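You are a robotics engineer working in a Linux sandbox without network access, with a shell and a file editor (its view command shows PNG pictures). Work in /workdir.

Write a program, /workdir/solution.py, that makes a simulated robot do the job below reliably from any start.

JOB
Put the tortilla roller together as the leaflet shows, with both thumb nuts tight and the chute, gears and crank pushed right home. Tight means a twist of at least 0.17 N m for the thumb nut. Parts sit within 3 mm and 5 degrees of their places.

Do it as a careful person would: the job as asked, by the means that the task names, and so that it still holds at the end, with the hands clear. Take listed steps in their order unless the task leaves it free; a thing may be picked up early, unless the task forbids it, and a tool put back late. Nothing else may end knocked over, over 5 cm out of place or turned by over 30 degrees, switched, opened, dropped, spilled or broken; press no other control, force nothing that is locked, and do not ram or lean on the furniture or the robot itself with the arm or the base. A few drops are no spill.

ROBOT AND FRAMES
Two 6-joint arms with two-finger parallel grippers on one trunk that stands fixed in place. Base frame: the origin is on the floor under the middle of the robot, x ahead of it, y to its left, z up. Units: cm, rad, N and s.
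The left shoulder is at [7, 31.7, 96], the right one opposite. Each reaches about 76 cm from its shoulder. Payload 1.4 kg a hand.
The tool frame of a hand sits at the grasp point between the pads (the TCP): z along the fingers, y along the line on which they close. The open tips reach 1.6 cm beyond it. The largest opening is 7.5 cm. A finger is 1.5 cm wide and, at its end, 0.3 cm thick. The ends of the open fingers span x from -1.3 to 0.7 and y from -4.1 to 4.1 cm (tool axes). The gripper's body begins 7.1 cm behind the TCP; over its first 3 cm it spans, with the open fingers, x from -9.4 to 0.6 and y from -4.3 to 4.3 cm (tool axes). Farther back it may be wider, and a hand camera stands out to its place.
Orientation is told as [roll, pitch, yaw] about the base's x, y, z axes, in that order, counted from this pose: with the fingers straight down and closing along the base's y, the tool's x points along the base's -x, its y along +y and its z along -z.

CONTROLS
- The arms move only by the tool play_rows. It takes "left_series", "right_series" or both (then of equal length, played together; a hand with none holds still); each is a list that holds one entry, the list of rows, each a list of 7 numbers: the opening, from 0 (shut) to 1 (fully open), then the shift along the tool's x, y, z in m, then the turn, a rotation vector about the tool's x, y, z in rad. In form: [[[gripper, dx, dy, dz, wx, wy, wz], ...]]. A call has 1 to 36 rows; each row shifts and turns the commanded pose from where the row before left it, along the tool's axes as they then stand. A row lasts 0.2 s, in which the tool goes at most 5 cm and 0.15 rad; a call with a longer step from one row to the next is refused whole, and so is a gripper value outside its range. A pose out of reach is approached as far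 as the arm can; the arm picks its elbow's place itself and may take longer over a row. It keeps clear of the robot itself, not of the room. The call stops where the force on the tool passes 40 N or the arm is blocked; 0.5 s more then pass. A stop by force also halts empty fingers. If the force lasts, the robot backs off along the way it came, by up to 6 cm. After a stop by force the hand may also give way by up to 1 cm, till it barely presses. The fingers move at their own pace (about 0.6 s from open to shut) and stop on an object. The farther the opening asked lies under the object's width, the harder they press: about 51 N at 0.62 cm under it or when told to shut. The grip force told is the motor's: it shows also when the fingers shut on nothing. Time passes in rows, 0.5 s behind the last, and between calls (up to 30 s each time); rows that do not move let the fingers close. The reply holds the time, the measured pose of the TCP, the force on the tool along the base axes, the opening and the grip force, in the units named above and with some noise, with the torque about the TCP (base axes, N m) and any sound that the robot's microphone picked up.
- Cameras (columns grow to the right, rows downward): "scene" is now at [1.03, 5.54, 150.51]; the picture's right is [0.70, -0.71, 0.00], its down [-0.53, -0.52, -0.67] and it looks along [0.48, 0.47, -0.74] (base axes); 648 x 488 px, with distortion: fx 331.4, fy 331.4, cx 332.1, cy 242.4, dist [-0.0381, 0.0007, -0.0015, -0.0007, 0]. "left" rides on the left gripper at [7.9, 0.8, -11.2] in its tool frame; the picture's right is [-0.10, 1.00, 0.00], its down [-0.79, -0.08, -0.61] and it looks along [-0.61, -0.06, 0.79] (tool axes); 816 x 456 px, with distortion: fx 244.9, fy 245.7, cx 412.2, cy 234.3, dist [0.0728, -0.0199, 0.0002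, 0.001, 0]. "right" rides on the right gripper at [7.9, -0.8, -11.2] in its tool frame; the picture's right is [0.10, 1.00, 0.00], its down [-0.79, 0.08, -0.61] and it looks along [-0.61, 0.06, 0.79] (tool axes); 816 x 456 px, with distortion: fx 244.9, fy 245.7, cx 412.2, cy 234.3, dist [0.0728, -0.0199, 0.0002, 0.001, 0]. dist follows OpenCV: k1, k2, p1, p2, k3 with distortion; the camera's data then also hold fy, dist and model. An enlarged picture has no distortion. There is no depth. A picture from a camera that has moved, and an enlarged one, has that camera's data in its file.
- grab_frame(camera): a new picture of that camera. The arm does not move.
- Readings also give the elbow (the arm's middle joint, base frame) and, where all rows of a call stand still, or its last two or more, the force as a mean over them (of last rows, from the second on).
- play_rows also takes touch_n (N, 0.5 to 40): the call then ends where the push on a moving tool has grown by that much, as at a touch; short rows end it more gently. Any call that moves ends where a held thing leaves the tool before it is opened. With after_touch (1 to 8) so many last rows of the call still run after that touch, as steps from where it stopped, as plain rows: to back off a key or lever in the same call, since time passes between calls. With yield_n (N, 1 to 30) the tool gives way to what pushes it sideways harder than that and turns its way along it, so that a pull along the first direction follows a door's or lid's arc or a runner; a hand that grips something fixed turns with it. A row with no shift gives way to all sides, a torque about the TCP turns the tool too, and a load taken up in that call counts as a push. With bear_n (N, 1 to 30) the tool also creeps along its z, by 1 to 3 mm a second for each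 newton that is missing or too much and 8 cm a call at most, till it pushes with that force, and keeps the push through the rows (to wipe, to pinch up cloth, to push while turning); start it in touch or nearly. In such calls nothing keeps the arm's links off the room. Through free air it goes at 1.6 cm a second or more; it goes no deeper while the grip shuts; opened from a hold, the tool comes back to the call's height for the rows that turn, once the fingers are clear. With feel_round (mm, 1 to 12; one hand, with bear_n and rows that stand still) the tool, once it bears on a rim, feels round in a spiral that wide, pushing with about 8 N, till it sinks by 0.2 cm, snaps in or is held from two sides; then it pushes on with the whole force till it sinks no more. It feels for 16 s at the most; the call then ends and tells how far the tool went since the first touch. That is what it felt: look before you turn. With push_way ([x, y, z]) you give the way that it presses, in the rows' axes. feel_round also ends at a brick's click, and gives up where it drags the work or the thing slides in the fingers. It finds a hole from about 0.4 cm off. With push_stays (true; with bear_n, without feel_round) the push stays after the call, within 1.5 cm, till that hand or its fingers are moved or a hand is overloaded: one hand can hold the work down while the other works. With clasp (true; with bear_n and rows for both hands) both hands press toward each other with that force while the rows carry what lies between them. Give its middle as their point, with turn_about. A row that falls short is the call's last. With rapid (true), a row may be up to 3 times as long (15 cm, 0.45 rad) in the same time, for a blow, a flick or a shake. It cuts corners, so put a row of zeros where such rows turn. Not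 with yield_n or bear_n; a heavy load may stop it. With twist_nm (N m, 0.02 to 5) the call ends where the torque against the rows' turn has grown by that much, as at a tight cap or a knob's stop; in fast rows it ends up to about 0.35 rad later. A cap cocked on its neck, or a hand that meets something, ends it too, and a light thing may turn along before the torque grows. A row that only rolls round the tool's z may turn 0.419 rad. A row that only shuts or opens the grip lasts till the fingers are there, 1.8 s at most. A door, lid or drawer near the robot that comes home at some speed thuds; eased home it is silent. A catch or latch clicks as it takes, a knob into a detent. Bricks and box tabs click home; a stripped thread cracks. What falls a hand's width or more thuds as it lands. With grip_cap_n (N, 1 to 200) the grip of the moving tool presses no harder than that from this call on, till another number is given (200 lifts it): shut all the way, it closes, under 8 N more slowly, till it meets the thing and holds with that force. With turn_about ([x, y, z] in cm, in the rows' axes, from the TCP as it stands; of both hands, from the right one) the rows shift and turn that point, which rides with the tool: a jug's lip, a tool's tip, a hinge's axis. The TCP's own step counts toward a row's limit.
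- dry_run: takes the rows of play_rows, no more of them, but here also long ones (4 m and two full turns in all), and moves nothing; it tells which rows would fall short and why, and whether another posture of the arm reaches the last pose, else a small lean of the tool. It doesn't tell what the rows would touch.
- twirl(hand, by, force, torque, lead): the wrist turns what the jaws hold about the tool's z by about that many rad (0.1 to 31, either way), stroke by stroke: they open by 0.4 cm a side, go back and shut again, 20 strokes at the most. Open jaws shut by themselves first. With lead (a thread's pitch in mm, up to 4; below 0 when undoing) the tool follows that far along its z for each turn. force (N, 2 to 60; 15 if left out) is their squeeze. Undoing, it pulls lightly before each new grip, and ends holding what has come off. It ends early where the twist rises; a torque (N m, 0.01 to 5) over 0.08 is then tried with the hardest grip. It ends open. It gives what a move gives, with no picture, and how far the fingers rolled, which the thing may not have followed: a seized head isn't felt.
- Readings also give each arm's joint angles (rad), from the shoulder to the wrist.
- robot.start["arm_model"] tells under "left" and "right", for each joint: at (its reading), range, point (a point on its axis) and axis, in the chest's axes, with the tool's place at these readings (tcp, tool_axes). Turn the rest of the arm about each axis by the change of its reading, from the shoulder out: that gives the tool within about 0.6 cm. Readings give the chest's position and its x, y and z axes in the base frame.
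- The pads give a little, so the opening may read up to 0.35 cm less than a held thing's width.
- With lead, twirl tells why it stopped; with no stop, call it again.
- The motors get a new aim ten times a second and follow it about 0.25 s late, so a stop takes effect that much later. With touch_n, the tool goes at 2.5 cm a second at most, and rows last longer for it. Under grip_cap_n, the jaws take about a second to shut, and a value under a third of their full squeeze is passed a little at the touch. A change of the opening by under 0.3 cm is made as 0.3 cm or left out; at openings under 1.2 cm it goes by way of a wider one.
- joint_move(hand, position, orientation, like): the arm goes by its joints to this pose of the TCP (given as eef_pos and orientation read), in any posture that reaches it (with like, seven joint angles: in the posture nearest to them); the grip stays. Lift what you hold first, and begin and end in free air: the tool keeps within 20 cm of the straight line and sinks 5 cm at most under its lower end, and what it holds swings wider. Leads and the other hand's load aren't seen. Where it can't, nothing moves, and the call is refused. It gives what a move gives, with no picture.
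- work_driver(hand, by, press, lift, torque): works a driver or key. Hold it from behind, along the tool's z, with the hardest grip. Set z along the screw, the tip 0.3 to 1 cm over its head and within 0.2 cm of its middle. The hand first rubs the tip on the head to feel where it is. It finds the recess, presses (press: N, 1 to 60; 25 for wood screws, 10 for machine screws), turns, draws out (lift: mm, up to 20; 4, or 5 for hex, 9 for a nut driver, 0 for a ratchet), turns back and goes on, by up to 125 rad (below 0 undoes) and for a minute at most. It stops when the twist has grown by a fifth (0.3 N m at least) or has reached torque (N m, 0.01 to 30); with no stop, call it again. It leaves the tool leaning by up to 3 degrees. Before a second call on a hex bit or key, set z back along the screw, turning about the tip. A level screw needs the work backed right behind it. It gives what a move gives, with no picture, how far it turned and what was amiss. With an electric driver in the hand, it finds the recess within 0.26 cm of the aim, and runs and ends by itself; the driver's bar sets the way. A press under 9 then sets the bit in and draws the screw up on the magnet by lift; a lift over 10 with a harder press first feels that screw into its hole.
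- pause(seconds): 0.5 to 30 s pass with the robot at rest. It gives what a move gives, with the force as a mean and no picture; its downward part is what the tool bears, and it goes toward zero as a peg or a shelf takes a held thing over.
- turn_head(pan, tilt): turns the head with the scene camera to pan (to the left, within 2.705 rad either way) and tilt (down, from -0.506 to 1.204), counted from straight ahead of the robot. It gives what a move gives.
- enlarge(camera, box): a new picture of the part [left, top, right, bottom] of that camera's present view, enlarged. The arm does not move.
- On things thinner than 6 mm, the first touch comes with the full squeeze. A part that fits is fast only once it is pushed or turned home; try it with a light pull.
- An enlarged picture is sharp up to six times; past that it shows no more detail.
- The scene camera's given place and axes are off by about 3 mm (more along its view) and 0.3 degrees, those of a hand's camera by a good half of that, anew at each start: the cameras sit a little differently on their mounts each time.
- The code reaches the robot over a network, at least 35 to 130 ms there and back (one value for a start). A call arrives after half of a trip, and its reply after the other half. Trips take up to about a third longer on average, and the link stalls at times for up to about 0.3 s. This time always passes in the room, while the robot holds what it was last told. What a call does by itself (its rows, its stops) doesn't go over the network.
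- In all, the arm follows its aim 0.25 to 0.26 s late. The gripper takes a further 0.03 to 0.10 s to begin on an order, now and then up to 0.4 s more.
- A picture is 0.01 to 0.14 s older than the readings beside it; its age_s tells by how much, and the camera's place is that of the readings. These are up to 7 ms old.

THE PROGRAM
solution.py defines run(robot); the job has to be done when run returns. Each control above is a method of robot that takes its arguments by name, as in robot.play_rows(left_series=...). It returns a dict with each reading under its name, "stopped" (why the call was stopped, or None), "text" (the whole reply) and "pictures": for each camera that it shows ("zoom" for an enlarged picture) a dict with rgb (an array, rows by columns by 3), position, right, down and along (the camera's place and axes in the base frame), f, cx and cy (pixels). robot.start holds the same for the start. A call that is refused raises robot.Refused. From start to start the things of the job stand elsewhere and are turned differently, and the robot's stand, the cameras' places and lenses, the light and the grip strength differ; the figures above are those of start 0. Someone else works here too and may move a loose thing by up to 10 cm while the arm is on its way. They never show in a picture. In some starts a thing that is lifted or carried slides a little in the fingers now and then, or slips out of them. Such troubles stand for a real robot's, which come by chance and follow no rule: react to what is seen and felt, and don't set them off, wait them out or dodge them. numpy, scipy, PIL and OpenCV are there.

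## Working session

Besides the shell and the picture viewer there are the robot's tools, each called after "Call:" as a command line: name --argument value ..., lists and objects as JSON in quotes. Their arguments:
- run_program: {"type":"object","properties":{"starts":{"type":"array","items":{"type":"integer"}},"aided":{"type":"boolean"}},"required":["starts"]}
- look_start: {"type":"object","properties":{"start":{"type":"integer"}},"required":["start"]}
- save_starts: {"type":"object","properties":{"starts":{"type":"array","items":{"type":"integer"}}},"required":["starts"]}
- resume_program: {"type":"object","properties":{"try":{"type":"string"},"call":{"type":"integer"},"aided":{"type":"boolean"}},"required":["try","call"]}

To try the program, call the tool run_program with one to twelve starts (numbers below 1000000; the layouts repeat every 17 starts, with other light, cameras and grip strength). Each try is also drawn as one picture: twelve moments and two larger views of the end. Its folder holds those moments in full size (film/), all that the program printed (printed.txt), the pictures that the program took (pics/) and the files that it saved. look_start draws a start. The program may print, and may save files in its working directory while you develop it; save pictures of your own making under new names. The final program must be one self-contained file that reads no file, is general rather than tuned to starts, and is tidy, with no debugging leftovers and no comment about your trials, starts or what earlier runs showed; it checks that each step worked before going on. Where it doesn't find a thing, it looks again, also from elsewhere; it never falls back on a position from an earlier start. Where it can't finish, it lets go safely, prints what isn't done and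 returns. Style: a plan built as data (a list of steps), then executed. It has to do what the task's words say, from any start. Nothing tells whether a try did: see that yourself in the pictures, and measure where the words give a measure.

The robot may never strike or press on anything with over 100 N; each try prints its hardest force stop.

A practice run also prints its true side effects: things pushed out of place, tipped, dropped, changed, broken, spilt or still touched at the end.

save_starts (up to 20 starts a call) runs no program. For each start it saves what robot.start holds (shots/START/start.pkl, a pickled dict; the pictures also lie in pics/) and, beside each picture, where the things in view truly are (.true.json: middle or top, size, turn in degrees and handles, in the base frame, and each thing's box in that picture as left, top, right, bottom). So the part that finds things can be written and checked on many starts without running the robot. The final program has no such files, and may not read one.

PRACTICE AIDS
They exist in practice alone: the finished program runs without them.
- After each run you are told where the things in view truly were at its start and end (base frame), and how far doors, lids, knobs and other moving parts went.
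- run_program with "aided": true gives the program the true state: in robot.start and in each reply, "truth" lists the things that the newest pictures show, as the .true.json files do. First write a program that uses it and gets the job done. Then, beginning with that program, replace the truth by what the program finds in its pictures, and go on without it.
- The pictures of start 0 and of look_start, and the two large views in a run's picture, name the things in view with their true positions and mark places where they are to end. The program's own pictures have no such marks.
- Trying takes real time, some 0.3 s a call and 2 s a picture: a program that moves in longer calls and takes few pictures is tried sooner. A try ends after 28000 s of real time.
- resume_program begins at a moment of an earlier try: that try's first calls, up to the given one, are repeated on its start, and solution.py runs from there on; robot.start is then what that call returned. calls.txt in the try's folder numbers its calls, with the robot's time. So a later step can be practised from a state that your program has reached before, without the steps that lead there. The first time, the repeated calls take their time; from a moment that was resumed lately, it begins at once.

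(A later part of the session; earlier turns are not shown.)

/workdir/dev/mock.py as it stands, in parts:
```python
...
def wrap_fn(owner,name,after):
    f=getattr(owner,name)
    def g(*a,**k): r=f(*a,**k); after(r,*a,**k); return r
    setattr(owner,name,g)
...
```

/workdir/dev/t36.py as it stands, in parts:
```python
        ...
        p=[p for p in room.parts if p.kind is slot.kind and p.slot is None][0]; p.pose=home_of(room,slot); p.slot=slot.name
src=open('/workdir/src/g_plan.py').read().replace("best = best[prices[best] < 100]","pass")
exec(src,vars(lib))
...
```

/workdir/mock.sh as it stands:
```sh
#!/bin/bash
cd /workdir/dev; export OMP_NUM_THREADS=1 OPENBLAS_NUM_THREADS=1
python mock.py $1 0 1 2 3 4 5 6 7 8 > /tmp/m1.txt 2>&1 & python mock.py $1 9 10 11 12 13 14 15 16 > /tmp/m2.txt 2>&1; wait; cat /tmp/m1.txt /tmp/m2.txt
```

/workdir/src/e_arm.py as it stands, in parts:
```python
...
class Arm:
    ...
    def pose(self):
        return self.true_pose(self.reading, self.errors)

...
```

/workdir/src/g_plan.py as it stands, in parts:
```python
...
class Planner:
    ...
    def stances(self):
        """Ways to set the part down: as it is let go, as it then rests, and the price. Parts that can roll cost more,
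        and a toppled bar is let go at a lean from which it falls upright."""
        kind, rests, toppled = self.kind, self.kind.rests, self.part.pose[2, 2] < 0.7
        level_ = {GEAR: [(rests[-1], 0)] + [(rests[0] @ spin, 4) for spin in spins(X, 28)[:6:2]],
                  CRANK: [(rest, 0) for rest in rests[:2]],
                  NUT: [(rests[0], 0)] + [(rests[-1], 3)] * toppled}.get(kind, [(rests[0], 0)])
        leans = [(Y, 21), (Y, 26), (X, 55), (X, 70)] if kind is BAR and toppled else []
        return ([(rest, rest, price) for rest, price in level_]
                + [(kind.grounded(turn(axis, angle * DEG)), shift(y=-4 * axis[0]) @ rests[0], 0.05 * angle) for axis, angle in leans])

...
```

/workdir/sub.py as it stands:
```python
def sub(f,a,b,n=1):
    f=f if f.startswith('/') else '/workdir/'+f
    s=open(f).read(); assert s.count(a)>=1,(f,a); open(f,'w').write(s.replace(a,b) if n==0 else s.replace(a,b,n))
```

```bash
cd /workdir; cat dev/mock.py dev/off.py dev/lib.py dev/run.py
```

```text
"""kinematic mock of the whole plan: no pictures, no physics"""
from run import *
import run as runmod
rng=np.random.default_rng(0); T=[0.]; OUT=[]; ROOM=[None]; V=[0]; SPIN={}
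def put(arm,pose):
    r=arm.reading_for(pose); R=arm.link.readings
    R[arm.name+'_eef_pos']=r[:3,3]; R[arm.name+'_orientation']=Rotation.from_matrix(r[:3,:3]*[-1,1,-1]).as_euler('xyz')
def play(self,poses,openings=None,**o):
    T[0]+=.2*len(poses)+.6; put(self,poses[-1])
    if openings is not None: self.asked=openings[-1]
    self.link.readings[self.name+'_opening']=self.asked if self.asked>0 else (ROOM[0].carry.width if ROOM[0].carry else 2.25 if openings is not None else 0)
def grip(self,o,**k): self.asked=o; T[0]+=1.2; self.link.readings[self.name+'_opening']=o or 2.25; self.link.readings[self.name+'_wrist_torque']=[0,0,1]
Arm.play=play; Arm.grip=grip; Arm.bear=lambda *a,**k:None; Arm.check_mount=lambda s:None
lib.sight=lambda *a,**k:True
def refit(room,arm,part,shifts=(.5,),yaw=.06): part.pose=nudge(rng.normal(size=6)*[1,1,.3,0,0,.08]*shifts[0]*.2,part.centre)@part.pose
lib.refit=refit; lib.right_way_round=lambda k,p,*a:p
def made_out(c):
    if not hasattr(c,'m'): c.m=1; c.held=nudge(rng.normal(size=6)*[.1,.02,.1,.005,.012,.005],(0,0,1))@c.held
    return True
Carry.made_out=made_out; Carry.measure=lambda c:True; Carry.gripping=lambda c:True
def gauge(room,slot):
    p=room.part_in(slot); park(room); out=room.frame[:3,:3]@slot.out; h=home_of(room,slot,p.pose); far=(p.pose-h)[:3,3]@out; p.pose=shift(*out*far*(far>.3))@h; return far
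lib.gauge=gauge
def read_square(room,slot,attempt):
    axle,side=home_of(room,slot.shaft),np.sign(slot.place[0]); wanted=room.frame[:3,:3]@unit((side*.85,-.35,.45))
    look_from(room,moved(axle,side*9.8*X),lambda ways:-5*ways@wanted); return SPIN[slot.shaft.name]
lib.read_square=read_square
lib.read_hole=lambda room,part: look_from(room,part.centre,lambda ways:5*np.abs(np.abs(ways@part.pose[:3,0])-.75))
def tighten(room,slot):
    nut=room.part_in(slot); arm,tools=best_stroke(room,nut); arm.asked=NUT_OPENING; go_to(room,arm,shift(z=2.5)@tools[0]); OUT.append(f'T{arm.name[0]}{len(tools)*5}'); nut.pose=home_of(room,slot); T[0]+=130; park(room)
lib.scan=lambda room: (clear_the_view(room,TABLE_SPOTS,SPOT_WEIGHTS),T.__setitem__(0,T[0]+8))
def locate(room): pass
for i,s in enumerate(lib.PLAN):
    if s.action is lib.tighten: lib.PLAN[i]=s._replace(action=tighten)
    if s.action is lib.locate_frame: lib.PLAN[i]=s._replace(action=locate)
def wrap_fn(owner,name,after):
    f=getattr(owner,name)
    def g(*a,**k): r=f(*a,**k); after(r,*a,**k); return r
    setattr(owner,name,g)
def _p(r,room,part,h):
    OUT.append(f'{part.kind.name[:2]}:{h.arm.name[0]}{h.cost:.0f}'+('~' if h.drag is not None else ''))
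    if V[0]: print(part.kind.name,rel(room,part.pose),h.arm.name,round(h.cost,1),round(h.width,1),(inverse(room.frame)@part.pose@h.same@h.grip)[:3,1:].T.round(2).tolist())
wrap_fn(lib,'pinch',_p); wrap_fn(lib,'put_down',lambda r,c,e:OUT.append('>'))
_route=lib.route
def route_(arm,a,b,*x,**k):
    t=time.process_time(); r=_route(arm,a,b,*x,**k); t=time.process_time()-t
    if r is None or t>3: OUT.append(f'[route {"FAIL" if r is None else "slow"} {t:.0f}s]'); pickle.dump((arm.name,arm.errors,a,b,x),open(f'/workdir/dev/cache/route_{K[0]}.pkl','wb'))
    return r
lib.route=route_; K=[0]
def make(k,seed):
    global rng
    rng=np.random.default_rng(seed*100+k); K[0]=k
    room=surveyed(k); room.parts=room.parts[-2:]+room.parts[:-2]; ROOM[0]=room; T[0]=0; OUT.clear(); SPIN.update(rear=rng.uniform(-.8,.8),front=rng.uniform(-.8,.8))
    for a in room.arms: a.errors[a.ZEROS]=rng.normal(size=6)*a.SIZES[a.ZEROS]*.8; put(a,links(a.side,FOLDED)[-1]); a.home=FOLDED
    return room
def simulate(k,seed=0):
    room=make(k,seed); t0=time.process_time(); lib.MOST_SETBACKS=1
    class Ref(Exception): pass
    lib.print=lambda s: OUT.append('\n      !!'+s[11:]+'\n     ')
    lib.work(room,Ref)
    print(f'{k:2d}',*OUT,f'| {T[0]:.0f}s cpu {time.process_time()-t0:.0f}','OK' if all(is_done(room,s) for s in lib.PLAN) else 'FAIL',flush=True); return room
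if __name__=='__main__':
    seed=int(sys.argv[1]); V[0]=len(sys.argv)==3
    for k in map(int,sys.argv[2:]): simulate(k,seed)
from full import *
def snapload(run,k,t):
    f=min(glob.glob(f'/workdir/runs/{run:03d}_start{k}/snap_*.pkl'),key=lambda f:abs(float(f.split('_')[-1][:-4])-t))
    room=pickle.load(open(f,'rb')); ROOM[0]=room; patch(room); return room
def closest(room,arm,angles,opening,without=(),n=4,load=None):
    c,r=arm.balls(angles,opening); out=[]
    if load is not None: c=moved(links(arm.side,angles)[-1],load); r=np.zeros(len(c))
    groups={'robot':ROBOT_SOLIDS,'worktop':placed(WORKTOP,room.frame),'frame':placed(FRAME_SOLIDS,room.frame),**{f'{p.kind.name}{i}':p.solids for i,p in enumerate(room.parts) if p.pose is not None and p not in without},**{o.name:o.solids() for o in room.arms if o is not arm}}
    for g,s in groups.items():
        d=Obstacles(s).distance(c,9.)-r; k=d.argmin(); out.append((round(d[k],2),g,k,(HAND[k,:4].round(1).tolist() if k<len(HAND) and load is None else ''),moved(inverse(room.frame),c[k]).round(1).tolist()))
    for o in sorted(out)[:n]: print('   ',o)
import glob,sys,os
_src=''.join(open(f).read() for f in sorted(glob.glob('/workdir/src/[a-z]_*.py')))
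exec(compile(_src,'/workdir/dev/_all.py','exec'))
open('/workdir/dev/_all.py','w').write(_src)
import pickle,time
sys.path.insert(0,'/workdir')
from tile import tile
def load(n): return pickle.load(open(glob.glob(f'/workdir/runs/{int(n):03d}_*/log.pkl')[0],'rb'))
np.set_printoptions(precision=3,suppress=True,linewidth=170)
def draw(view,things,s=1,txt='',im=None,most=3000):
    if im is None:
        im=(255*(view.rgb[:,:,::-1]/255.)**0.8).astype(np.uint8)
        im=cv2.resize(im,None,fx=s,fy=s,interpolation=cv2.INTER_CUBIC)
    for sh,P in things:
        o=Outline(sh,P,view,most)
        if len(o.points)==0: continue
        o.search(3); _,sure=o.pull(np.zeros(len(o.points)),0.8)
        for p,u in zip(o.pixels,sure):
            cv2.circle(im,tuple(np.round(((p+.5)*s-.5)*8).astype(int)),4,(255,0,0) if u>.5 else (0,0,255),-1,cv2.LINE_AA,3)
    cv2.putText(im,txt,(5,18),0,.55,(255,0,255),2)
    return im
def show(ims,cols=2,w=None,name='v'): tile(ims,f'/workdir/pics/{name}.png',cols,w)
def ortho(view,P,origin,u,v,ur,vr,s=50):
    us=np.arange(ur[0],ur[1],1/s); vs=np.arange(vr[1],vr[0],-1/s)
    pts=np.array(origin)+us[None,:,None]*np.array(u)+vs[:,None,None]*np.array(v)
    im=cv2.remap(view.rgb[:,:,::-1],np.float32(view.project(moved(P,pts))),None,cv2.INTER_CUBIC)
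    im=np.clip((im.astype(float)-20)*1.25,0,255).astype(np.uint8)
    for a in range(int(np.ceil(ur[0])),int(ur[1])+1):
        cv2.putText(im,str(a),(int((a-ur[0])*s)-5,12),0,.4,(255,0,255),1)
        for b in range(int(np.ceil(vr[0])),int(vr[1])+1): cv2.circle(im,(int((a-ur[0])*s),int((vr[1]-b)*s)),2,(0,0,255),-1)
    for b in range(int(np.ceil(vr[0])),int(vr[1])+1): cv2.putText(im,str(b),(2,int((vr[1]-b)*s)+4),0,.4,(255,0,255),1)
    return im
"""dev harness: the real sources + logging"""
from lib import *
import lib, os, traceback
LOG=[]; N=[0]
_fit=Fit.__init__
def fit_logged(self,shape,guess,views,doubt,*a,**k):
    t=time.process_time(); _fit(self,shape,guess,views,doubt,*a,**k); t=time.process_time()-t
    if k.get('most',700)<300: return
    name=next((x.name.split()[0] for x in vars(lib).values() if isinstance(x,Kind) and x.shape is shape),'frame' if shape is FRAME else 'other')
    tw=doubt@self.state; N[0]+=1
    print(f'   fit#{N[0]} {name} m={self.match:.2f} w={self.weakest:.2f} n={self.count} d={tw[:3].round(2)} {(tw[3:]/DEG).round(1)} {t:.1f}s')
    os.makedirs('fits',exist_ok=True); cv2.imwrite(f'fits/{N[0]:03d}.jpg',draw(views[0],[(shape,self.pose)],txt=f'{N[0]} {name} {self.match:.2f}',most=900))
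Fit.__init__=fit_logged
_learn=Arm.learn
def learn_logged(self,pose,spread,pivot):
    LOG.append(dict(arm=self.name,reading=self.reading,pose=pose,spread=spread,pivot=pivot,before=self.pose,opening=self.opening,t=self.link.readings['time'])); _learn(self,pose,spread,pivot)
Arm.learn=learn_logged
TIMES=[]; SPENT=collections.Counter(); _call=Link.call; VERB=[0]; CALLS=[0]
def call_logged(self,control,**a):
    t=time.time(); t0=self.readings['time']; r=_call(self,control,**a); CALLS[0]+=1; SPENT[control]+=time.time()-t; SPENT['n_'+control]+=1; TIMES.append((control,time.time()-t,self.readings['time']-t0,list(r.get('pictures',{})),list(a)))
    if control not in('enlarge','grab_frame') and (VERB[0] or r['stopped']):
        h='right' if 'right_series' in a or a.get('hand')=='right' else 'left'
        print(f"   call{CALLS[0]} {h} {({k:v for k,v in a.items() if 'series' not in k and k!='push_way'})} p={r[h+'_eef_pos']} f={r[h+'_wrist_force']} tq={r[h+'_wrist_torque']} o={r[h+'_opening']} g={r[h+'_gripper_force']} {(r['stopped'] or '')[:(70 if 'feel_round' not in a else 400)]}",'')
    odd=[l for l in r['text'].split('\n') if not l.startswith(('time','left joints','right joints','left_','right_','chest','head','stopped')) and 'so far' not in l] if control not in('enlarge','grab_frame','turn_head') else []
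    if odd: print('   NOTE',CALLS[0],odd)
    return r
Link.call=call_logged
KINDS={'tortilla chute':CHUTE,'plain roller':PLAIN,'forming roller':FORMING,'bearing bar':BAR,'roller gear':GEAR,'roller crank':CRANK,'dough hopper':HOPPER,'thumb nut':NUT}
def true_pose(t):
    k=KINDS[t['name']]; R=turn(Z,t['yaw']*DEG)@turn(X,(90 if k is CRANK else -t['tilt'])*DEG)
    return shift(*t['centre'])@R@shift(*-k.middle)
def rel(room,M):
    A=inverse(room.frame)@M; return f'{A[:3,3].round(2)} {(turn_of(A)/DEG).round(1)}'
def snap(room,name='state'):
    """so that resume_program can go on from here"""
    link=room.link; robot=link.robot; link.robot=None; pickle.dump(room,open(f'{name}.pkl','wb')); link.robot=robot; print(f'== snap {name} after call {CALLS[0]}')
def unsnap(robot,run,name):
    room=pickle.load(open(glob.glob(f'/workdir/runs/{int(run):03d}_*/{name}.pkl')[0],'rb')); room.link.robot=robot; room.link.readings.update(robot.start)
    for a in room.arms: a.ways=getattr(a,'ways',np.zeros(6))
    for p in room.parts: p.kind=next(k for k in KINDS.values() if k.name==p.kind.name)
    return room
def photo(room,pts,name,least=.17):
    lens=View(room.link.call('grab_frame',camera='scene')['pictures']['scene'])
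    p=room.link.call('enlarge',camera='scene',box=zoom_box(lens,pts,least))['pictures']['zoom']; cv2.imwrite(name+'.png',p['rgb'][:,:,::-1]); return View(p)
def guarded(f):
    def run(robot):
        try: f(robot)
        except Exception: traceback.print_exc(file=sys.stdout)
        pickle.dump(LOG,open('learn.pkl','wb'))
    return run
import core0,json
def setup(robot,k=1,F=(54.87,7.56,-89.9)):
    room=Room(Link(robot)); room.frame=shift(*F[:2],74)@turn(Z,F[2]*DEG)
    room.parts=[Part(KINDS[t['name']],true_pose(t)) for t in json.load(open(f'/workdir/shots/{k}/pics/000_scene.true.json'))['things'] if t['name'] in KINDS]
    room.home={a.name:angles_for(a.side,core0.tool([24,30*a.side,101])) for a in room.arms}
    for a in room.arms: travel(room,a,room.home[a.name])
    room.head.face(room.frame[:3,3])
    v=room.scene(moved(room.frame,corners((-10,-10,0),(10,10,14)))); f=Fit(FRAME,room.frame,[v],leeway(room.frame,.4,.006)); room.head.correct(room.frame@inverse(f.pose))
    for a in room.arms:
        print(calibrate(room,a),a.errors[:14]); travel(room,a,room.home[a.name])
    snap(room,'cal'); return room
def chooser(room,part,entries):
    def choose(arms,near):
        def costs(a):
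            c=pick_costs(room,a,part,part.pose)
            if near is not None: c+=8*np.linalg.norm((part.pose@part.kind.grips)[:,:3,:3]-near[:3,:3],axis=(1,2))
            return c
        t=time.process_time(); h=cheapest(best_hold(room,a,part,costs(a),entries) for a in arms)
        T=inverse(room.frame)@h.entry.poses[-1]@h.grip; print(f'hold {h.arm.name} cost={h.cost:.2f} z={T[:3,2].round(2)} y={T[:3,1].round(2)} p={T[:3,3].round(2)} pickz={(part.pose@h.grip)[:3,2].round(2)} {h.entry.notes} {time.process_time()-t:.1f}s'); return h
    return choose
def truth(room,name,near=None):
    """true middle (base frame) of a thing in the newest pictures"""
    ts=[t for t in room.link.readings.get('truth',[]) if t['name']==name]
    return [(t['centre'],t['yaw'],t['tilt']) for t in ts]
def layout(k):
    """an offline room with the true places of layout k"""
    class R: start=pickle.load(open(f'/workdir/shots/{k}/start.pkl','rb'))
    room=Room(Link(R)); room.frame=pickle.load(open('/workdir/dev/frames.pkl','rb'))[k].copy(); room.frame[2,3]=74
    things={}
    for f in glob.glob(f'/workdir/shots/{k}/pics/*.true.json'):
        for t in json.load(open(f))['things']: things[t['name'],tuple(t['centre'])]=t
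    room.things=list(things.values()); order=list(KINDS)
    room.parts=[Part(KINDS[t['name']],true_pose(t)) for t in sorted((t for t in room.things if t['name'] in KINDS),key=lambda t:order.index(t['name']))]
    for a in room.arms:
        room.link.readings[a.name+'_eef_pos']=[24,30*a.side,108]; room.link.readings[a.name+'_orientation']=[0,0,0]
    return room
def resight(room,a): 
    return sight(room,a)
def survey_data(k):
    room,v,tr=pickle.load(open(glob.glob(f'/workdir/runs/02[23]_start{k}/log.pkl')[0],'rb'))
    w=View({'rgb':v.rgb,'f':v.focal[0],'cx':v.centre[0],'cy':v.centre[1]},v.pose); w.balls=v.balls
    room.truth=layout(k); return room,w
def surveyed(k):
    """offline room with the parts at their true places, plus the board and leaflet as found"""
    f=f'/workdir/dev/cache/{k}.pkl'; os.makedirs('/workdir/dev/cache',exist_ok=True); room=layout(k)
    if not os.path.exists(f):
        r,v=survey_data(k); room.parts,keep=[],room.parts; room.frame,F=r.frame,room.frame
        L=sightings(room,v,LEAFLET,LEAFLET.rests)[0][1].pose; B=sightings(room,v,BOARD,BOARD.rests)[0][1].pose; room.parts=keep; room.frame=F
        if k==0: B=shift(15.1,55.9,74)@turn(Z,-50*DEG)
        pickle.dump((L,B),open(f,'wb'))
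    room.leaflet.pose,room.board.pose=pickle.load(open(f,'rb')); room.parts+=[room.leaflet,room.board]
    for p in room.parts:
        if p.kind is GEAR and p.pose[2,3]<75: p.pose=p.pose@turn(Y,np.pi/2)
        if p.kind in(PLAIN,FORMING): p.pose=shift(*p.pose[:3,3])@turn(Z,heading(p.pose))
    return room
```

```bash
cd /workdir; cat src/j_find.py; sed -n 75,214p src/c_models.py
```

```text
# ---------------------------------------------------------------- finding things

TABLE_LOW, TABLE_HIGH = np.array([-46.0, -25.0]), np.array([47.0, 32.0])
TABLE_SPOTS = level(np.stack(np.meshgrid(*map(np.arange, TABLE_LOW, TABLE_HIGH, (3, 3))), -1).reshape(-1, 2), 1)
SPOT_WEIGHTS = np.where(TABLE_SPOTS[:, 1] < 20, 1, 0.2)
MACHINE_SPOTS = skin([box((-12, -10, 0), (12, 10, 14))], 6)
MAP_LOW, MAP_HIGH, MAP_SCALE = TABLE_LOW - 4, TABLE_HIGH + (9, 4), 12
HIDING_SPOTS = np.array([(x, y, 0) for y in (14, -10) for x in (0, -24, 24)])
SEARCH_ORDER = [(LEAFLET,), (BOARD,), (CHUTE,), (HOPPER,), ROLLERS, (CRANK,), (BAR,), (GEAR,), (NUT,)]
CONVINCING = {BOARD: 0.3, NUT: 0.68, GEAR: 0.5}
TABLE_RIM = [box((-60, -40, 0), (-46, 60, 0.01)), box((47, -40, 0), (48, 60, 0.01)), box((-60, -40, 0), (60, -24.6, 0.01))]
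PARKS = np.array([(swing, *folded, 0, 0) for swing in np.arange(-4, 5) * 0.3
                  for folded in ((-0.66, 2.0, 1.4), (-0.4, 1.95, 1.42), (-0.1, 1.7, 1.4), (0.24, 1.26, 1.14))])
FOLDED = np.array([0, -0.4, 1.95, 1.42, 0, 0])


def find_frame(view):
    """The frame's pose, tried at each of the largest green patches, or None."""
    green = cv2.dilate((view.paint('green') > 0.5).astype(np.uint8), np.ones((5, 5), np.uint8))
    _, _, patches, middles = cv2.connectedComponentsWithStats(green)
    fits = []
    for k in np.argsort(-patches[1:, 4])[:3] + 1:
        spot = view.on_plane(middles[k], TABLE + 5)
        for yaw in np.arctan2(spot[1], spot[0]) + np.arange(-150, -29, 10) * DEG:
            guess = shift(spot[0], spot[1], TABLE) @ turn(Z, yaw)
            fits.append(Fit(FRAME, guess, [view], leeway(guess, (4, 4, 0.1), (0.002, 0.002, 0.08)), most=250))
    best = max(fits, key=lambda fit: fit.match * min(fit.count, 200), default=None)
    return best.pose if best and best.match > 0.35 and best.count > 60 else None


def register(room, doubt=0.6, more=np.zeros((0, 3))):
    """Corrects the scene camera's pose by what it sees of the frame. Returns the view, or None."""
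    view = room.scene(np.vstack([moved(room.frame, corners((-11, -10, 0), (11, 10, 14))), more]))
    fit = Fit(FRAME, room.frame, [view], leeway(room.frame, doubt, np.array([0.01, 0.01, 0.035]) * doubt), most=1200)
    if fit.match < 0.55 or fit.count < 200:
        return None
    room.head.correct(room.frame @ inverse(fit.pose))
    view.pose = room.frame @ inverse(fit.pose) @ view.pose
    return view


def locate_frame(room):
    """Finds the frame in the scene camera's picture; if it doesn't show, folds the arms away and looks around."""
    head = room.head
    for bearing in (None, 0, 0.8, -0.8, 0.4, -0.4):
        if bearing is not None:
            for arm in room.arms:
                arm.home = FOLDED
            park(room)
            head.face(np.array([55 * np.cos(bearing), 55 * np.sin(bearing), TABLE]))
        head.lens.balls = room.arm_balls()
        room.frame = find_frame(head.lens)
        if room.frame is not None:
            room.frame[:3] = (shift(*room.frame[:2, 3], TABLE) @ turn(Z, heading(room.frame)))[:3]
            head.face(room.frame[:3, 3])
            clear_the_view(room, TABLE_SPOTS, SPOT_WEIGHTS)
            if register(room):
                return
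            room.frame = None
    raise Trouble('the frame is nowhere to be seen')


def hidden_by(room, arm, angles, spots):
    eye = room.head.lens.pose[:3, 3]
    centres, radii = arm.silhouette(angles, arm.opening)
    return behind_balls(spots - eye, centres - eye, radii + 1.5)


def clear_the_view(room, spots, weights):
    """Parks each arm, as folded as may be, where it hides the least of these spots. Returns which are still hidden."""
    spots = moved(room.frame, spots)
    for arm, other in (room.arms, room.arms[::-1]):
        free = PARKS[clearance(arm, PARKS, WIDEST, room.obstacles(arm), far=5) > 4]
        prices = [(weights * hidden_by(room, arm, angles, spots)).sum() + norm(angles - FOLDED - 0.6 * arm.side * np.eye(6)[0]) for angles in free]
        if len(free):
            arm.home = free[np.argmin(prices)]
            park(room, other)
    return np.any([hidden_by(room, arm, arm.angles, spots) for arm in room.arms], axis=0)


def table_map(room, tiles):
    """Views from one place, joined into one that looks straight down on the table with the machine's axes."""
    eye = tiles[0].pose[:3, 3]
    nadir = moved(inverse(room.frame), eye)
    lens = {'f': MAP_SCALE * nadir[2], 'cx': (nadir[0] - MAP_LOW[0]) * MAP_SCALE, 'cy': (MAP_HIGH[1] - nadir[1]) * MAP_SCALE}
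    columns, rows = np.meshgrid(*map(np.arange, (MAP_HIGH - MAP_LOW) * MAP_SCALE))
    points = moved(room.frame, np.stack([MAP_LOW[0] + columns / MAP_SCALE, MAP_HIGH[1] - rows / MAP_SCALE, 0 * rows], -1))
    total, weight = 0, 1e-6
    for tile in tiles:
        pixels = np.clip(tile.project(points), -9, 9999).astype(np.float32)
        inside = np.clip(np.minimum(pixels, tile.size - 1 - pixels).min(-1, keepdims=True), 0, 30)
        total, weight = total + inside * cv2.remap(tile.rgb, pixels, None, cv2.INTER_CUBIC), weight + inside
    return View({'rgb': np.uint8(total / weight), **lens}, rigid(room.frame[:3, :3] * [1, -1, -1], eye))


def map_from_head(room):
    register(room)
    xs, ys = np.linspace(MAP_LOW[0], MAP_HIGH[0], 4), np.linspace(MAP_LOW[1], MAP_HIGH[1], 3)
    view = table_map(room, [room.head.look(moved(room.frame, corners((x0 - 1, y0 - 1, 0), (x1 + 1, y1 + 1, 0))))
                            for x0, x1 in zip(xs, xs[1:]) for y0, y1 in zip(ys, ys[1:])])
    view.balls = room.arm_balls()
    return view


def map_from_hand(room, spot):
    """A map of the table round this spot, as a hand's camera sees it from as steeply above as it gets."""
    arm = look_from(room, moved(room.frame, spot), lambda ways: -8 * ways[:, 2], (30, 36))
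    sight(room, arm)
    tile = arm.look(moved(room.frame, spot + corners((-18, -18, 0), (18, 18, 0))))
    centres, radii = arm.balls(arm.angles, arm.opening)
    tile.rgb = tile.rgb * (1 - blots(tile, centres[radii < 2], radii[radii < 2] + 0.25))[..., None]
    return table_map(room, [tile])


def blots(view, centres, radii):
    """The pixels that these balls cover."""
    mask, depths = np.zeros(view.size[::-1], np.uint8), moved(inverse(view.pose), centres)[:, 2]
    for pixel, radius, depth in zip(view.project(centres), radii, depths):
        if depth > 2 * radius:
            cv2.circle(mask, np.int32(pixel), int(1.1 * view.focal[0] * radius / depth), 1, -1)
    return mask


def footprint(view, solids):
    """The pixels that these solids cover."""
    mask = np.zeros(view.size[::-1], np.uint8)
    for solid in solids:
        cv2.fillConvexPoly(mask, cv2.convexHull(np.int32(np.round(view.project(skin([solid], 50 if not solid[2] else 2))))), 1)
    return mask


def unexplained(room, view):
    """The pixels of the map that show something, but not the robot, the table's rim or a thing whose place is known."""
    known = [solid for part in room.parts if part.pose is not None and part.kind is not BOARD for solid in part.solids]
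    taken = footprint(view, known + placed(FRAME_SOLIDS + TABLE_RIM, room.frame) + ROBOT_SOLIDS[:1])
    if view.balls is not None:
        taken |= blots(view, *view.balls)
    return 1 - cv2.dilate(taken | cv2.dilate(np.uint8(~view.rgb.any(2)), np.ones((11, 11), np.uint8)), np.ones((5, 5), np.uint8))


def lying(kind, rests):
    """The unlike ways in which a thing can lie: each of its rests at close enough headings."""
    for rest in rests:
        same = 2 if kind in (*ROLLERS, GEAR) else 1 if kind is NUT else sum((rest @ M @ inverse(rest))[2, 2] > 0.99 for M in kind.alike)
        on_end = kind.axle is not None and abs(rest[2, :3] @ kind.axle) > 0.9
        half = 0.01 if on_end else 0.55 if kind is LEAFLET else np.pi / same
        for yaw in np.arange(-half, half, min(1.1 / min(kind.size, 16), 0.26)):
            yield turn(Z, yaw) @ rest


def candidates(room, view, kind, rests, free):
    """The places on the map where the kind's outline meets the most edges and encloses its colour, best first."""
    shape, edges = (GEAR_BLANK, view.stencil('gold', 0.7 * MAP_SCALE)) if kind is GEAR else (kind.shape, view)
    step, cell = (2 if kind.size < 3 else 3 if kind.size < 10 else 4), 16
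    span, border = cell * MAP_SCALE // step + 1, 60 * MAP_SCALE // step
    free, colour = (cv2.resize(np.float32(image), None, fx=1 / step, fy=1 / step, interpolation=cv2.INTER_AREA)
                    for image in (free, cv2.blur(view.paint(kind.colour), (7, 7))))
    maps = [np.pad(edges.edge_maps(step, paint)[:, 1:-1, 1:-1] * free, ((0, 0), (border,) * 2, (border,) * 2)) for paint in shape.paints]
    colour, found = np.pad(colour, border), []

    def windows(pixels):
        cells = np.floor((np.clip(pixels, -500, view.size + 500) + 0.5) / step).astype(int) + border - span // 2
        return [(slice(row, row + span), slice(column, column + span)) for column, row in cells]

    spots = [(x, 20) for x in (-8, 8)] if kind is LEAFLET else [(x, y) for x in range(-40, 41, cell) for y in range(-17, 16, cell)]
    for x, y in spots:
        for pose in lying(kind, rests):
            pose = room.frame @ shift(x, y) @ pose
            outline = Outline(shape, pose, view.unbounded(), 200)
            if len(outline.points) < 10:
                continue
            score = np.mean([maps[paint][way][window] for paint, way, window in zip(outline.painted, outline.ways, windows(outline.pixels))], 0)
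            score *= 0.2 + np.mean([colour[window] for window in windows(view.project(moved(pose, kind.core)))], 0)
            centre = moved(pose, kind.middle)
            for _ in range(2):
                row, column = np.unravel_index(score.argmax(), score.shape)
                there = view.on_plane(view.project(centre) + (np.array([column, row]) - span // 2) * step, centre[2])
                found.append((score[row, column], shift(*there - centre) @ pose))
                cv2.circle(score, (int(column), int(row)), 2 * MAP_SCALE // step, 0, -1)
    chosen = []
    for score, pose in sorted(found, key=lambda entry: -entry[0])[:200]:
        if sum(norm(moved(pose, kind.middle) - moved(other, kind.middle)) < 1.5 for _, other in chosen) < 3:
            chosen.append((score, pose))
    return chosen[:15]


def set_down(room, view, kind, pose):
    """The pose that looks the same in the view, with the thing resting on the board or on the table."""
    centre = moved(pose, kind.middle)
    height = centre[2] - moved(pose, kind.skin)[:, 2].min() + room.ground(centre)
    return shift(*view.on_plane(view.project(centre), height) - centre) @ pose


def sightings(room, view, kind, rests):
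    """Fits of the kind on the map with how well each convinces, best first."""
    free, found = unexplained(room, view), []
    view.blocked_by = room.sights([room.board]) + [(FRAME, room.frame)]
    for score, pose in candidates(room, view, kind, rests, free):
        pose = set_down(room, view, kind, pose)
        fit = fit_lying(kind, pose, view, (0.4, 0.4, 0.01), 0.06, 280)
        columns, rows = np.clip(view.project(moved(fit.pose, kind.core)).astype(int), 0, view.size - 1).T
        colour = np.average(cv2.blur(view.paint(kind.colour), (7, 7))[rows, columns], weights=free[rows, columns] + 0.01)
        found.append((fit.match * (0.5 + 0.5 * colour) * (min(score / 0.12, 1) * min(0.1 + 2 * free[rows, columns].mean(), 1)) ** 0.5, fit))
    return sorted(found, key=lambda entry: -entry[0])


def look_for(room, view, kinds, leniency):
    """Gives the missing parts of these kinds, which look alike on the map, the places that convince."""
    missing = [part for part in room.parts if part.kind in kinds and part.pose is None]
    if not missing:
        return
    kind, poses = missing[0].kind, []
    rests = kind.rests if kind in room.toppled else kind.rests[:1 + (kind in (CRANK, GEAR))]
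    missed = room.missed_at[kind]
    found = [(score * 0.85 ** sum(norm(moved(fit.pose, kind.middle) - spot) < 1 for spot in missed), fit.pose)
             for score, fit in sightings(room, view, kind, rests)]
    for score, pose in sorted(found, key=lambda entry: -entry[0]):
        apart = all(norm(moved(pose, kind.middle) - moved(other, kind.middle)) > 2.1 for other in poses)
        if score > leniency * CONVINCING.get(kind, 0.57) and apart and len(poses) < len(missing):
            poses.append(pose)
    if kind in ROLLERS:
        def shade(pose):
            return np.median(view.smooth.sum(2)[footprint(view, [rod(1.7, -6, 6, at=pose @ ALONG_X)]) > 0])

        poses.sort(key=shade, reverse=True)
        if len(poses) == 1 and shade(poses[0]) < 1.07 * np.median(view.smooth.sum(2)):
            missing.reverse()
        poses = [right_way_round(part.kind, pose, view, 0) for part, pose in zip(missing, poses)]
    for part, pose in zip(missing, poses):
        part.pose = pose


def search(room, view, leniency=1.0):
    """Looks on this map for all that is missing. Tells whether all parts are found by now."""
    missing = [part for part in room.parts if part.pose is None and len(part.kind.grips)]
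    for kinds in SEARCH_ORDER:
        look_for(room, view, kinds, leniency)
    for part in missing:
        if part.pose is None:
            room.toppled.add(part.kind)
        else:
            part.pose = set_down(room, view, part.kind, part.pose)
    return all(part.pose is not None for part in missing)


def scan(room):
    """Finds all loose things. Where one doesn't show, looks again with the arms parked elsewhere, and then from the hands."""
    unseen = clear_the_view(room, TABLE_SPOTS, SPOT_WEIGHTS)
    for part in room.parts:
        part.pose, part.perched = part.pose if part.slot or part.perched else None, False
    if search(room, map_from_head(room)) and room.board.pose is not None:
        return
    clear_the_view(room, TABLE_SPOTS, SPOT_WEIGHTS * np.where(unseen, 1, 0.03))
    if search(room, map_from_head(room), 0.9) or not room.hands:
        return
    for spot in HIDING_SPOTS:
        with contextlib.suppress(Trouble):
            if search(room, map_from_hand(room, spot), 1.1):
                return


def survey(room):
    fixtures = [(part, part.pose) for part in (room.leaflet, room.board)]
    scan(room)
    for part, pose in fixtures:
        part.pose = pose if part.pose is None else part.pose
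    clear_the_view(room, MACHINE_SPOTS, 0.2)
    def grounded(self, M):
        """The pose with this turn in which the part just touches the ground, over the origin."""
        return shift(*-moved(M, self.middle)[:2], -moved(M, self.skin)[:, 2].min()) @ M


FULL_TURN = range(0, 360, 10)
UPRIGHT = np.eye(4)


def chute():
    wall = np.array([(-7.25, 0), (7.25, 0), (7.25, 5.8), (5.25, 5.8), (-7.25, 1.8)])
    slide = np.array([(-7.25, 0), (7.25, 5.0), (7.25, 5.3), (-7.25, 0.3)])
    shape = Shape(prism(wall, 6.4, 6.7, at=ALONG_X), prism(wall, -6.7, -6.4, at=ALONG_X),
                  prism(slide, -6.4, 6.4, at=ALONG_X, paint='pale'), paint='green')
    slope = shift(0, -7.25, 0) @ turn(X, np.arctan2(5, 14.5))
    solids, ways = [box((-6.4, 0.1, 0), (6.4, 15.3, 0.28), slope)], []
    for x in (-6.55, 6.55):
        solids += [box((x - 0.15, 0.55, 0), (x + 0.15, 13.7, 1.6), slope), box((x - 0.15, -7.25, 0), (x + 0.15, 0, 1.8)),
                   box((x - 0.15, -1, 0), (x + 0.15, 7.25, 3.8)), box((x - 0.15, 5.25, 3.8), (x + 0.15, 7.25, 5.8))]
        for y in (-4, -2.5, -1):
            ways += grips((x, y, 3.55 + 0.33 * y), X, -Z, 0.3, (0.55, 0.3), cost=-0.1 * y)
    return Kind('chute', 'any', shape, solids, ways, [UPRIGHT])


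def square_end(end):
    """The chamfered square at the left end of a roller."""
    rings = [level(rectangle(-half, half, -half, half), x) for half, x in ((0.295, -end), (0.425, 0.14 - end), (0.425, -8.6))]
    return [loft(rings, at=ALONG_X), lathe([(0.6, -8.6), (0.6, -6.7)], 24, at=ALONG_X)]


def roller(name, right_end, square_right):
    solids = [lathe([(1.87, -6.7), (2.0, -6.57), (2.0, 6.57), (1.87, 6.7)], 48, at=ALONG_X), *square_end(LEFT_END)]
    if square_right:
        solids += [(moved(turn(Z, np.pi), solid[0]), *solid[1:]) for solid in square_end(right_end)]
    else:
        solids.append(lathe([(0.6, 6.7), (0.6, right_end)], 24, at=ALONG_X))
    bulk = [rod(2.0, -6.7, 6.7, at=ALONG_X), rod(0.55, -LEFT_END, right_end, at=ALONG_X)]
    ways = grips((0, 0, 0), Y, -Z, 4.0, (1.0, 0.6), range(-50, 51, 10))
    ways += [way for x in (-7.9, 7.9) for way in grips((x, 0, 0), Y, -Z, 1.2, (0.9,), range(-40, 41, 10), 10)]
    return Kind(name, 'pale', Shape(*solids), bulk, ways, [UPRIGHT], spins(X, 36), X)


def bar():
    pegs = [((-0.8, y - 0.6, 0), (0.8, y + 0.6, 1)) for y in (-AXLE_Y, AXLE_Y)]
    shape = Shape(prism(rectangle(-0.9, 0.9, -4, 4), 1, 2, [circle(0.34, 20)]),
                  *[block(*peg, paint='brass') for peg in pegs], paint='green')
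    solids = [box((-0.9, -4, 1), (0.9, 4, 2))] + [box(*peg) for peg in pegs]
    ways = grips((0, 0, 1.55), X, -Z, 1.8, (0.5, 0.3), FULL_TURN) + grips((0, 1.5, 1.55), X, -Z, 1.8, (0.5, 0.3, 0.1), FULL_TURN, 0.2)
    ways += grips((0, 3, 1.55), X, -Z, 1.8, (0.5,), FULL_TURN, 2) + grips((0, 0, 1.5), Z, X, 1.0, (0.2,), range(-30, 31, 10), 2)
    return Kind('bar', 'green', shape, solids, ways, [UPRIGHT, turn(Y, np.pi / 2), turn(Y, np.pi)], spins(Z, 2))


def nut():
    knurl = prism(circle(np.tile([1.228, 1.189], 18), 36), 0.48, 1.6, [circle(0.322, 16)], crease=60)
    shape = Shape(knurl, lathe([(0.83, 0), (0.83, 0.48)], paint='brass'))
    ways = grips((0, 0, 1.05), Y, -Z, 2.3, (0.6, 0.4), range(-175, 180, 5))
    return Kind('nut', 'any', shape, [rod(1.15, 0, 1.6)], ways, [UPRIGHT, turn(X, np.pi), turn(X, np.pi / 2)], spins(Z, 18), Z)


def gear():
    angles = (np.arange(28)[:, None] + 0.14 + np.array([-0.37, -0.14, 0.14, 0.37])).ravel() * TOOTH
    teeth = np.stack([np.cos(angles), np.sin(angles)], 1) * np.tile([1.95, 2.24, 2.24, 1.95], 28)[:, None]
    shape = Shape(prism(teeth, -0.8, 0.8, [rectangle(-0.475, 0.475, -0.475, 0.475)], at=ALONG_X), paint='brass')
    ways = grips((0, 0, 1.3), X, -Z, 1.6, (0.7, 0.45), (0,)) + grips((0, 0, 0), Y, -Z, 4.0, (0.6,), range(0, 91, 10), 0.6)
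    ways += grips((0.45, 0, 0), Y, -Z, 4.0, (0.6, 0.3), range(-30, 91, 10), 0.8)
    alike = [M @ flip for M in spins(X, 4) for flip in spins(Z, 2)]
    return Kind('gear', 'gold', shape, [rod(2.0, -0.8, 0.8, at=ALONG_X)], all_round(ways, spins(X, 48)[:12]),
                [UPRIGHT, turn(Y, np.pi / 2)], alike, X)


def crank():
    end = (0, -6.6)
    shape = Shape(prism(circle(1.09), 0, 2.2, [rectangle(-0.455, 0.455, -0.455, 0.455)], at=ALONG_X),
                  block((0.2, -0.69, -5.75), (1.2, 0.69, -0.85)), lathe([(1.07, 0.2), (1.07, 1.2)], 32, end, at=ALONG_X),
                  lathe([(0.9, 1.2), (1.09, 1.8), (1.09, 6.0), (0.78, 6.6)], 32, end, at=ALONG_X, paint='brass'), paint='green')
    solids = [rod(1.1, 0, 2.2, at=ALONG_X), box((0.2, -0.7, -6.6), (1.2, 0.7, 0)), rod(1.1, 0.2, 6.6, end, ALONG_X)]
    ways = grips((0.7, 0, -2.4), X, Y, 1.0, (0.8,), FULL_TURN) + grips((0.7, 0, -3.4), X, Y, 1.0, (0.8,), FULL_TURN, 0.2)
    ways += grips((2.0, 0, 0), Z, Y, 2.15, (0.6,), FULL_TURN, 1) + grips((3.2, *end), Z, Y, 2.15, (0.7,), FULL_TURN, 3)
    return Kind('crank', 'green', shape, solids, ways, [turn(X, np.pi / 2), turn(X, -np.pi / 2), turn(Y, -np.pi / 2)])


def hopper():
    plate = mirrored([(4.3, 2.5), (4.3, 0), (4.92, 0), (4.92, 1.2), (5.88, 1.2), (5.88, 0), (6.4, 0), (6.4, 3), (3.04, 3), (5.35, 7.8)])
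    wall = np.array([(2.48, 2.5), (2.8, 2.5), (5.35, 7.8), (5.03, 7.8)])
    lean = shift(0, 2.64, 2.5) @ turn(X, -np.arctan2(2.55, 5.3))
    shape = Shape(*[solid for M in spins(Z, 2) for solid in (prism(plate, 6.1, 6.4, at=M @ ALONG_X), prism(wall, -6.1, 6.1, at=M @ ALONG_X))])
    half = [box((-6.4, -0.15, 0), (6.4, 0.15, 5.9), lean), box((6.1, -4, 2.5), (6.4, 4, 5.5)), box((6.1, -5, 5.5), (6.4, 5, 7.8)),
            box((6.1, -6.4, 0), (6.4, -4.3, 3)), box((6.1, 4.3, 0), (6.4, 6.4, 3))]
    ways = all_round(grips((0, 0, 4.9), Y, -Z, 0.3, (1.0,), range(-60, 61, 10)), [lean])
    ways += [way for y in (-2, 0, 2) for way in grips((6.25, y, 6.8), X, -Z, 0.3, (1.0,), cost=0.3 + 0.2 * abs(y))]
    return Kind('hopper', 'pale', shape, [solid for M in spins(Z, 2) for solid in placed(half, M)], ways, [UPRIGHT], spins(Z, 2))


def board():
    blocks = [((-11.5, -10.2, 0), (11.5, 10.2, BOARD_TOP))]
    blocks += [((-6.5, k * y - 0.25, BOARD_TOP), (6.5, k * y + 0.25, 1.4)) for y in (1.9, 5.27, 9.07) for k in (-1, 1)]
    shape = Shape(*[block(*one) for one in blocks], paint='brass')
    return Kind('board', 'brass', shape, [box(*one) for one in blocks], [], [UPRIGHT], spins(Z, 2))


def leaflet():
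    sheet, lean = ((-20.4, 0, 0.1), (20.4, 0.3, 31)), turn(X, -20 * DEG)
    return Kind('leaflet', 'any', Shape(block(*sheet, at=lean)), [box((-21, -0.3, 0), (21, 1, 32), lean), box((-21, 0, 0), (21, 14, 3))], [], [UPRIGHT])


GEAR_BLANK = Shape(lathe([(2.17, -0.8), (2.17, 0.8)], at=ALONG_X))
STUB = Shape(lathe([(0.6, -8.6), (0.6, -8.5)], 24, at=ALONG_X), square_end(LEFT_END)[0])
BOARD, LEAFLET = board(), leaflet()
FRAME, FRAME_SOLIDS = frame_shape(), frame_solids()
CHUTE, BAR, NUT, GEAR, CRANK, HOPPER = chute(), bar(), nut(), gear(), crank(), hopper()
PLAIN, FORMING = ROLLERS = roller('plain roller', 10.0, False), roller('forming roller', RIGHT_END, True)


# ---------------------------------------------------------------- the hand, in the tool's axes

FINGER = np.array([(-6.5, -7.6, 0.45, 2.5), (-5.0, -6.3, 0.39, 2.1), (-1.1, -3.05, 0.11, 0.67), (FINGER_END, -0.5, 0.0, 0.27)])
FINGER_EDGE = 0.6


def hand_shape(opening, with_body=True):
    """FINGER's rows give, from base to tip: z, the x of the sloping edge, the set-back of the pad and the thickness."""
    fingers = [loft([level(rectangle(x, FINGER_EDGE, *sorted(k * (opening / 2 + back + np.array([0, thick])))), z)
                     for z, x, back, thick in FINGER[0 if with_body else 1:]]) for k in (-1, 1)]
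    return Shape(*fingers, *[block((-9.4, -6.5, -9.5), (0.7, 6.5, -6.5))] * with_body)


def hand_balls():
    """Balls that fill the shut hand: x, y, z, radius, and the way each goes as the hand opens."""
    balls = []
    for z in (1.42, 0.95, 0.35, -0.35, -1.1, -2.0, -3.0, -4.2, -5.5, -6.7):
        x, back, thick = (np.interp(z, FINGER[:, 0], FINGER[:, k]) for k in (1, 2, 3))
        radius = thick / 2
        across = np.linspace(x + radius, FINGER_EDGE - radius, int((FINGER_EDGE - x) / (0.45 + 1.2 * radius)) + 1)
        balls += [(u, k * (back + radius), z, radius, k) for u in across for k in (-1, 1)]
    balls += [(x, y, -8.3, 1.6, 0) for x in (-8.2, -5.7, -3.1, -0.6) for y in (-3.2, -1.1, 1.1, 3.2)]
    balls += [(-4.44, 0, -12, 3.5, 0), (-4.44, 0, -15, 3.5, 0), (-8.2, 0, -10.5, 2.3, 0), (8.5, 0, -12.2, 2.8, 0)]
    return np.array(balls + [(x, 0, -12.6, 1.6, 0) for x in (0, 2, 4, 6)])


HAND = hand_balls()
```

```bash
cd /workdir; python - <<'E'
from sub import sub
sub('dev/mock.py',"wrap_fn(lib,'put_down',lambda r,c,e:OUT.append('>'))","wrap_fn(lib,'put_down',lambda r,c,e:OUT.append('>' if r else '>?'))")
E
cd dev; OMP_NUM_THREADS=1 timeout 300 python mock.py 0 13 2>&1 | tail -40
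```

```text
Traceback (most recent call last):
  File "/workdir/dev/mock.py", line 64, in <module>
    for k in map(int,sys.argv[2:]): simulate(k,seed)
                                    ~~~~~~~~^^^^^^^^
  File "/workdir/dev/mock.py", line 60, in simulate
    lib.work(room,Ref)
    ~~~~~~~~^^^^^^^^^^
  File "/workdir/dev/_all.py", line 2476, in work
    attempt(room, step, failed)
    ~~~~~~~^^^^^^^^^^^^^^^^^^^^
  File "/workdir/dev/_all.py", line 2465, in attempt
    step.action(room)
    ~~~~~~~~~~~^^^^^^
  File "/workdir/dev/_all.py", line 2225, in clear_the_way
    set_aside(room, way)
    ~~~~~~~~~^^^^^^^^^^^
  File "/workdir/dev/_all.py", line 2216, in set_aside
    if take(room, planner):
       ~~~~^^^^^^^^^^^^^^^
  File "/workdir/dev/_all.py", line 2192, in take
    hold = hover(room, planner)
  File "/workdir/dev/_all.py", line 1672, in hover
    hold, believed = planner.hold(room.hands), part.pose
                     ~~~~~~~~~~~~^^^^^^^^^^^^
  File "/workdir/dev/_all.py", line 1334, in hold
    price, _, _, k = self.best_detour(arm, self.resting_places(), kind.alike, kind.alike[same] @ kind.grips[which],
                                           ~~~~~~~~~~~~~~~~~~~^^
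  File "/workdir/dev/_all.py", line 1260, in resting_places
    poses, rests, prices = zip(*((places @ pose, places @ rest, np.full(len(places), price)) for pose, rest, price in self.stances()))
                                                                                                                      ~~~~~~~~~~~~^^
  File "/workdir/dev/_all.py", line 1252, in stances
    NUT: [(rests[0], 0)] + [(rests[-1], 3)] * toppled}.get(kind, [(rests[0], 0)])
                           ~~~~~~~~~~~~~~~~~^~~~~~~~~
TypeError: can't multiply sequence by non-int of type 'numpy.bool'
```

```bash
cd /workdir; python - <<'E'
from sub import sub
sub('src/g_plan.py',"self.kind.rests, self.part.pose[2, 2] < 0.7","self.kind.rests, bool(self.part.pose[2, 2] < 0.7)")
E
(time ./mock.sh 0) 2>&1 | tail -60
```

```text
Traceback (most recent call last):
  File "/workdir/dev/mock.py", line 64, in <module>
    for k in map(int,sys.argv[2:]): simulate(k,seed)
                                    ~~~~~~~~^^^^^^^^
  File "/workdir/dev/mock.py", line 60, in simulate
    lib.work(room,Ref)
    ~~~~~~~~^^^^^^^^^^
  File "/workdir/dev/_all.py", line 2476, in work
    attempt(room, step, failed)
    ~~~~~~~^^^^^^^^^^^^^^^^^^^^
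  File "/workdir/dev/_all.py", line 2465, in attempt
    step.action(room)
    ~~~~~~~~~~~^^^^^^
  File "/workdir/dev/_all.py", line 2226, in clear_the_way
    hold = Planner(room, choose_part(room, BASE), chute_entries(home_of(room, BASE))).hold(room.hands)
  File "/workdir/dev/_all.py", line 1334, in hold
    price, _, _, k = self.best_detour(arm, self.resting_places(), kind.alike, kind.alike[same] @ kind.grips[which],
                                           ~~~~~~~~~~~~~~~~~~~^^
  File "/workdir/dev/_all.py", line 1266, in resting_places
    prices += 2 / np.maximum(gaps, 0.1) - 1 + 3 * (self.gaps(poses, 0.9) < 0)
numpy._core._exceptions._UFuncOutputCastingError: Cannot cast ufunc 'add' output from dtype('float64') to dtype('int64') with casting rule 'same_kind'
Traceback (most recent call last):
  File "/workdir/dev/mock.py", line 64, in <module>
    for k in map(int,sys.argv[2:]): simulate(k,seed)
                                    ~~~~~~~~^^^^^^^^
  File "/workdir/dev/mock.py", line 60, in simulate
    lib.work(room,Ref)
    ~~~~~~~~^^^^^^^^^^
  File "/workdir/dev/_all.py", line 2476, in work
    attempt(room, step, failed)
    ~~~~~~~^^^^^^^^^^^^^^^^^^^^
  File "/workdir/dev/_all.py", line 2465, in attempt
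    step.action(room)
    ~~~~~~~~~~~^^^^^^
  File "/workdir/dev/_all.py", line 2225, in clear_the_way
    set_aside(room, way)
    ~~~~~~~~~^^^^^^^^^^^
  File "/workdir/dev/_all.py", line 2216, in set_aside
    if take(room, planner):
       ~~~~^^^^^^^^^^^^^^^
  File "/workdir/dev/_all.py", line 2192, in take
    hold = hover(room, planner)
  File "/workdir/dev/_all.py", line 1672, in hover
    hold, believed = planner.hold(room.hands), part.pose
                     ~~~~~~~~~~~~^^^^^^^^^^^^
  File "/workdir/dev/_all.py", line 1334, in hold
    price, _, _, k = self.best_detour(arm, self.resting_places(), kind.alike, kind.alike[same] @ kind.grips[which],
                                           ~~~~~~~~~~~~~~~~~~~^^
  File "/workdir/dev/_all.py", line 1266, in resting_places
    prices += 2 / np.maximum(gaps, 0.1) - 1 + 3 * (self.gaps(poses, 0.9) < 0)
numpy._core._exceptions._UFuncOutputCastingError: Cannot cast ufunc 'add' output from dtype('float64') to dtype('int64') with casting rule 'same_kind'

real	0m2.467s
user	0m4.249s
sys	0m0.237s
```

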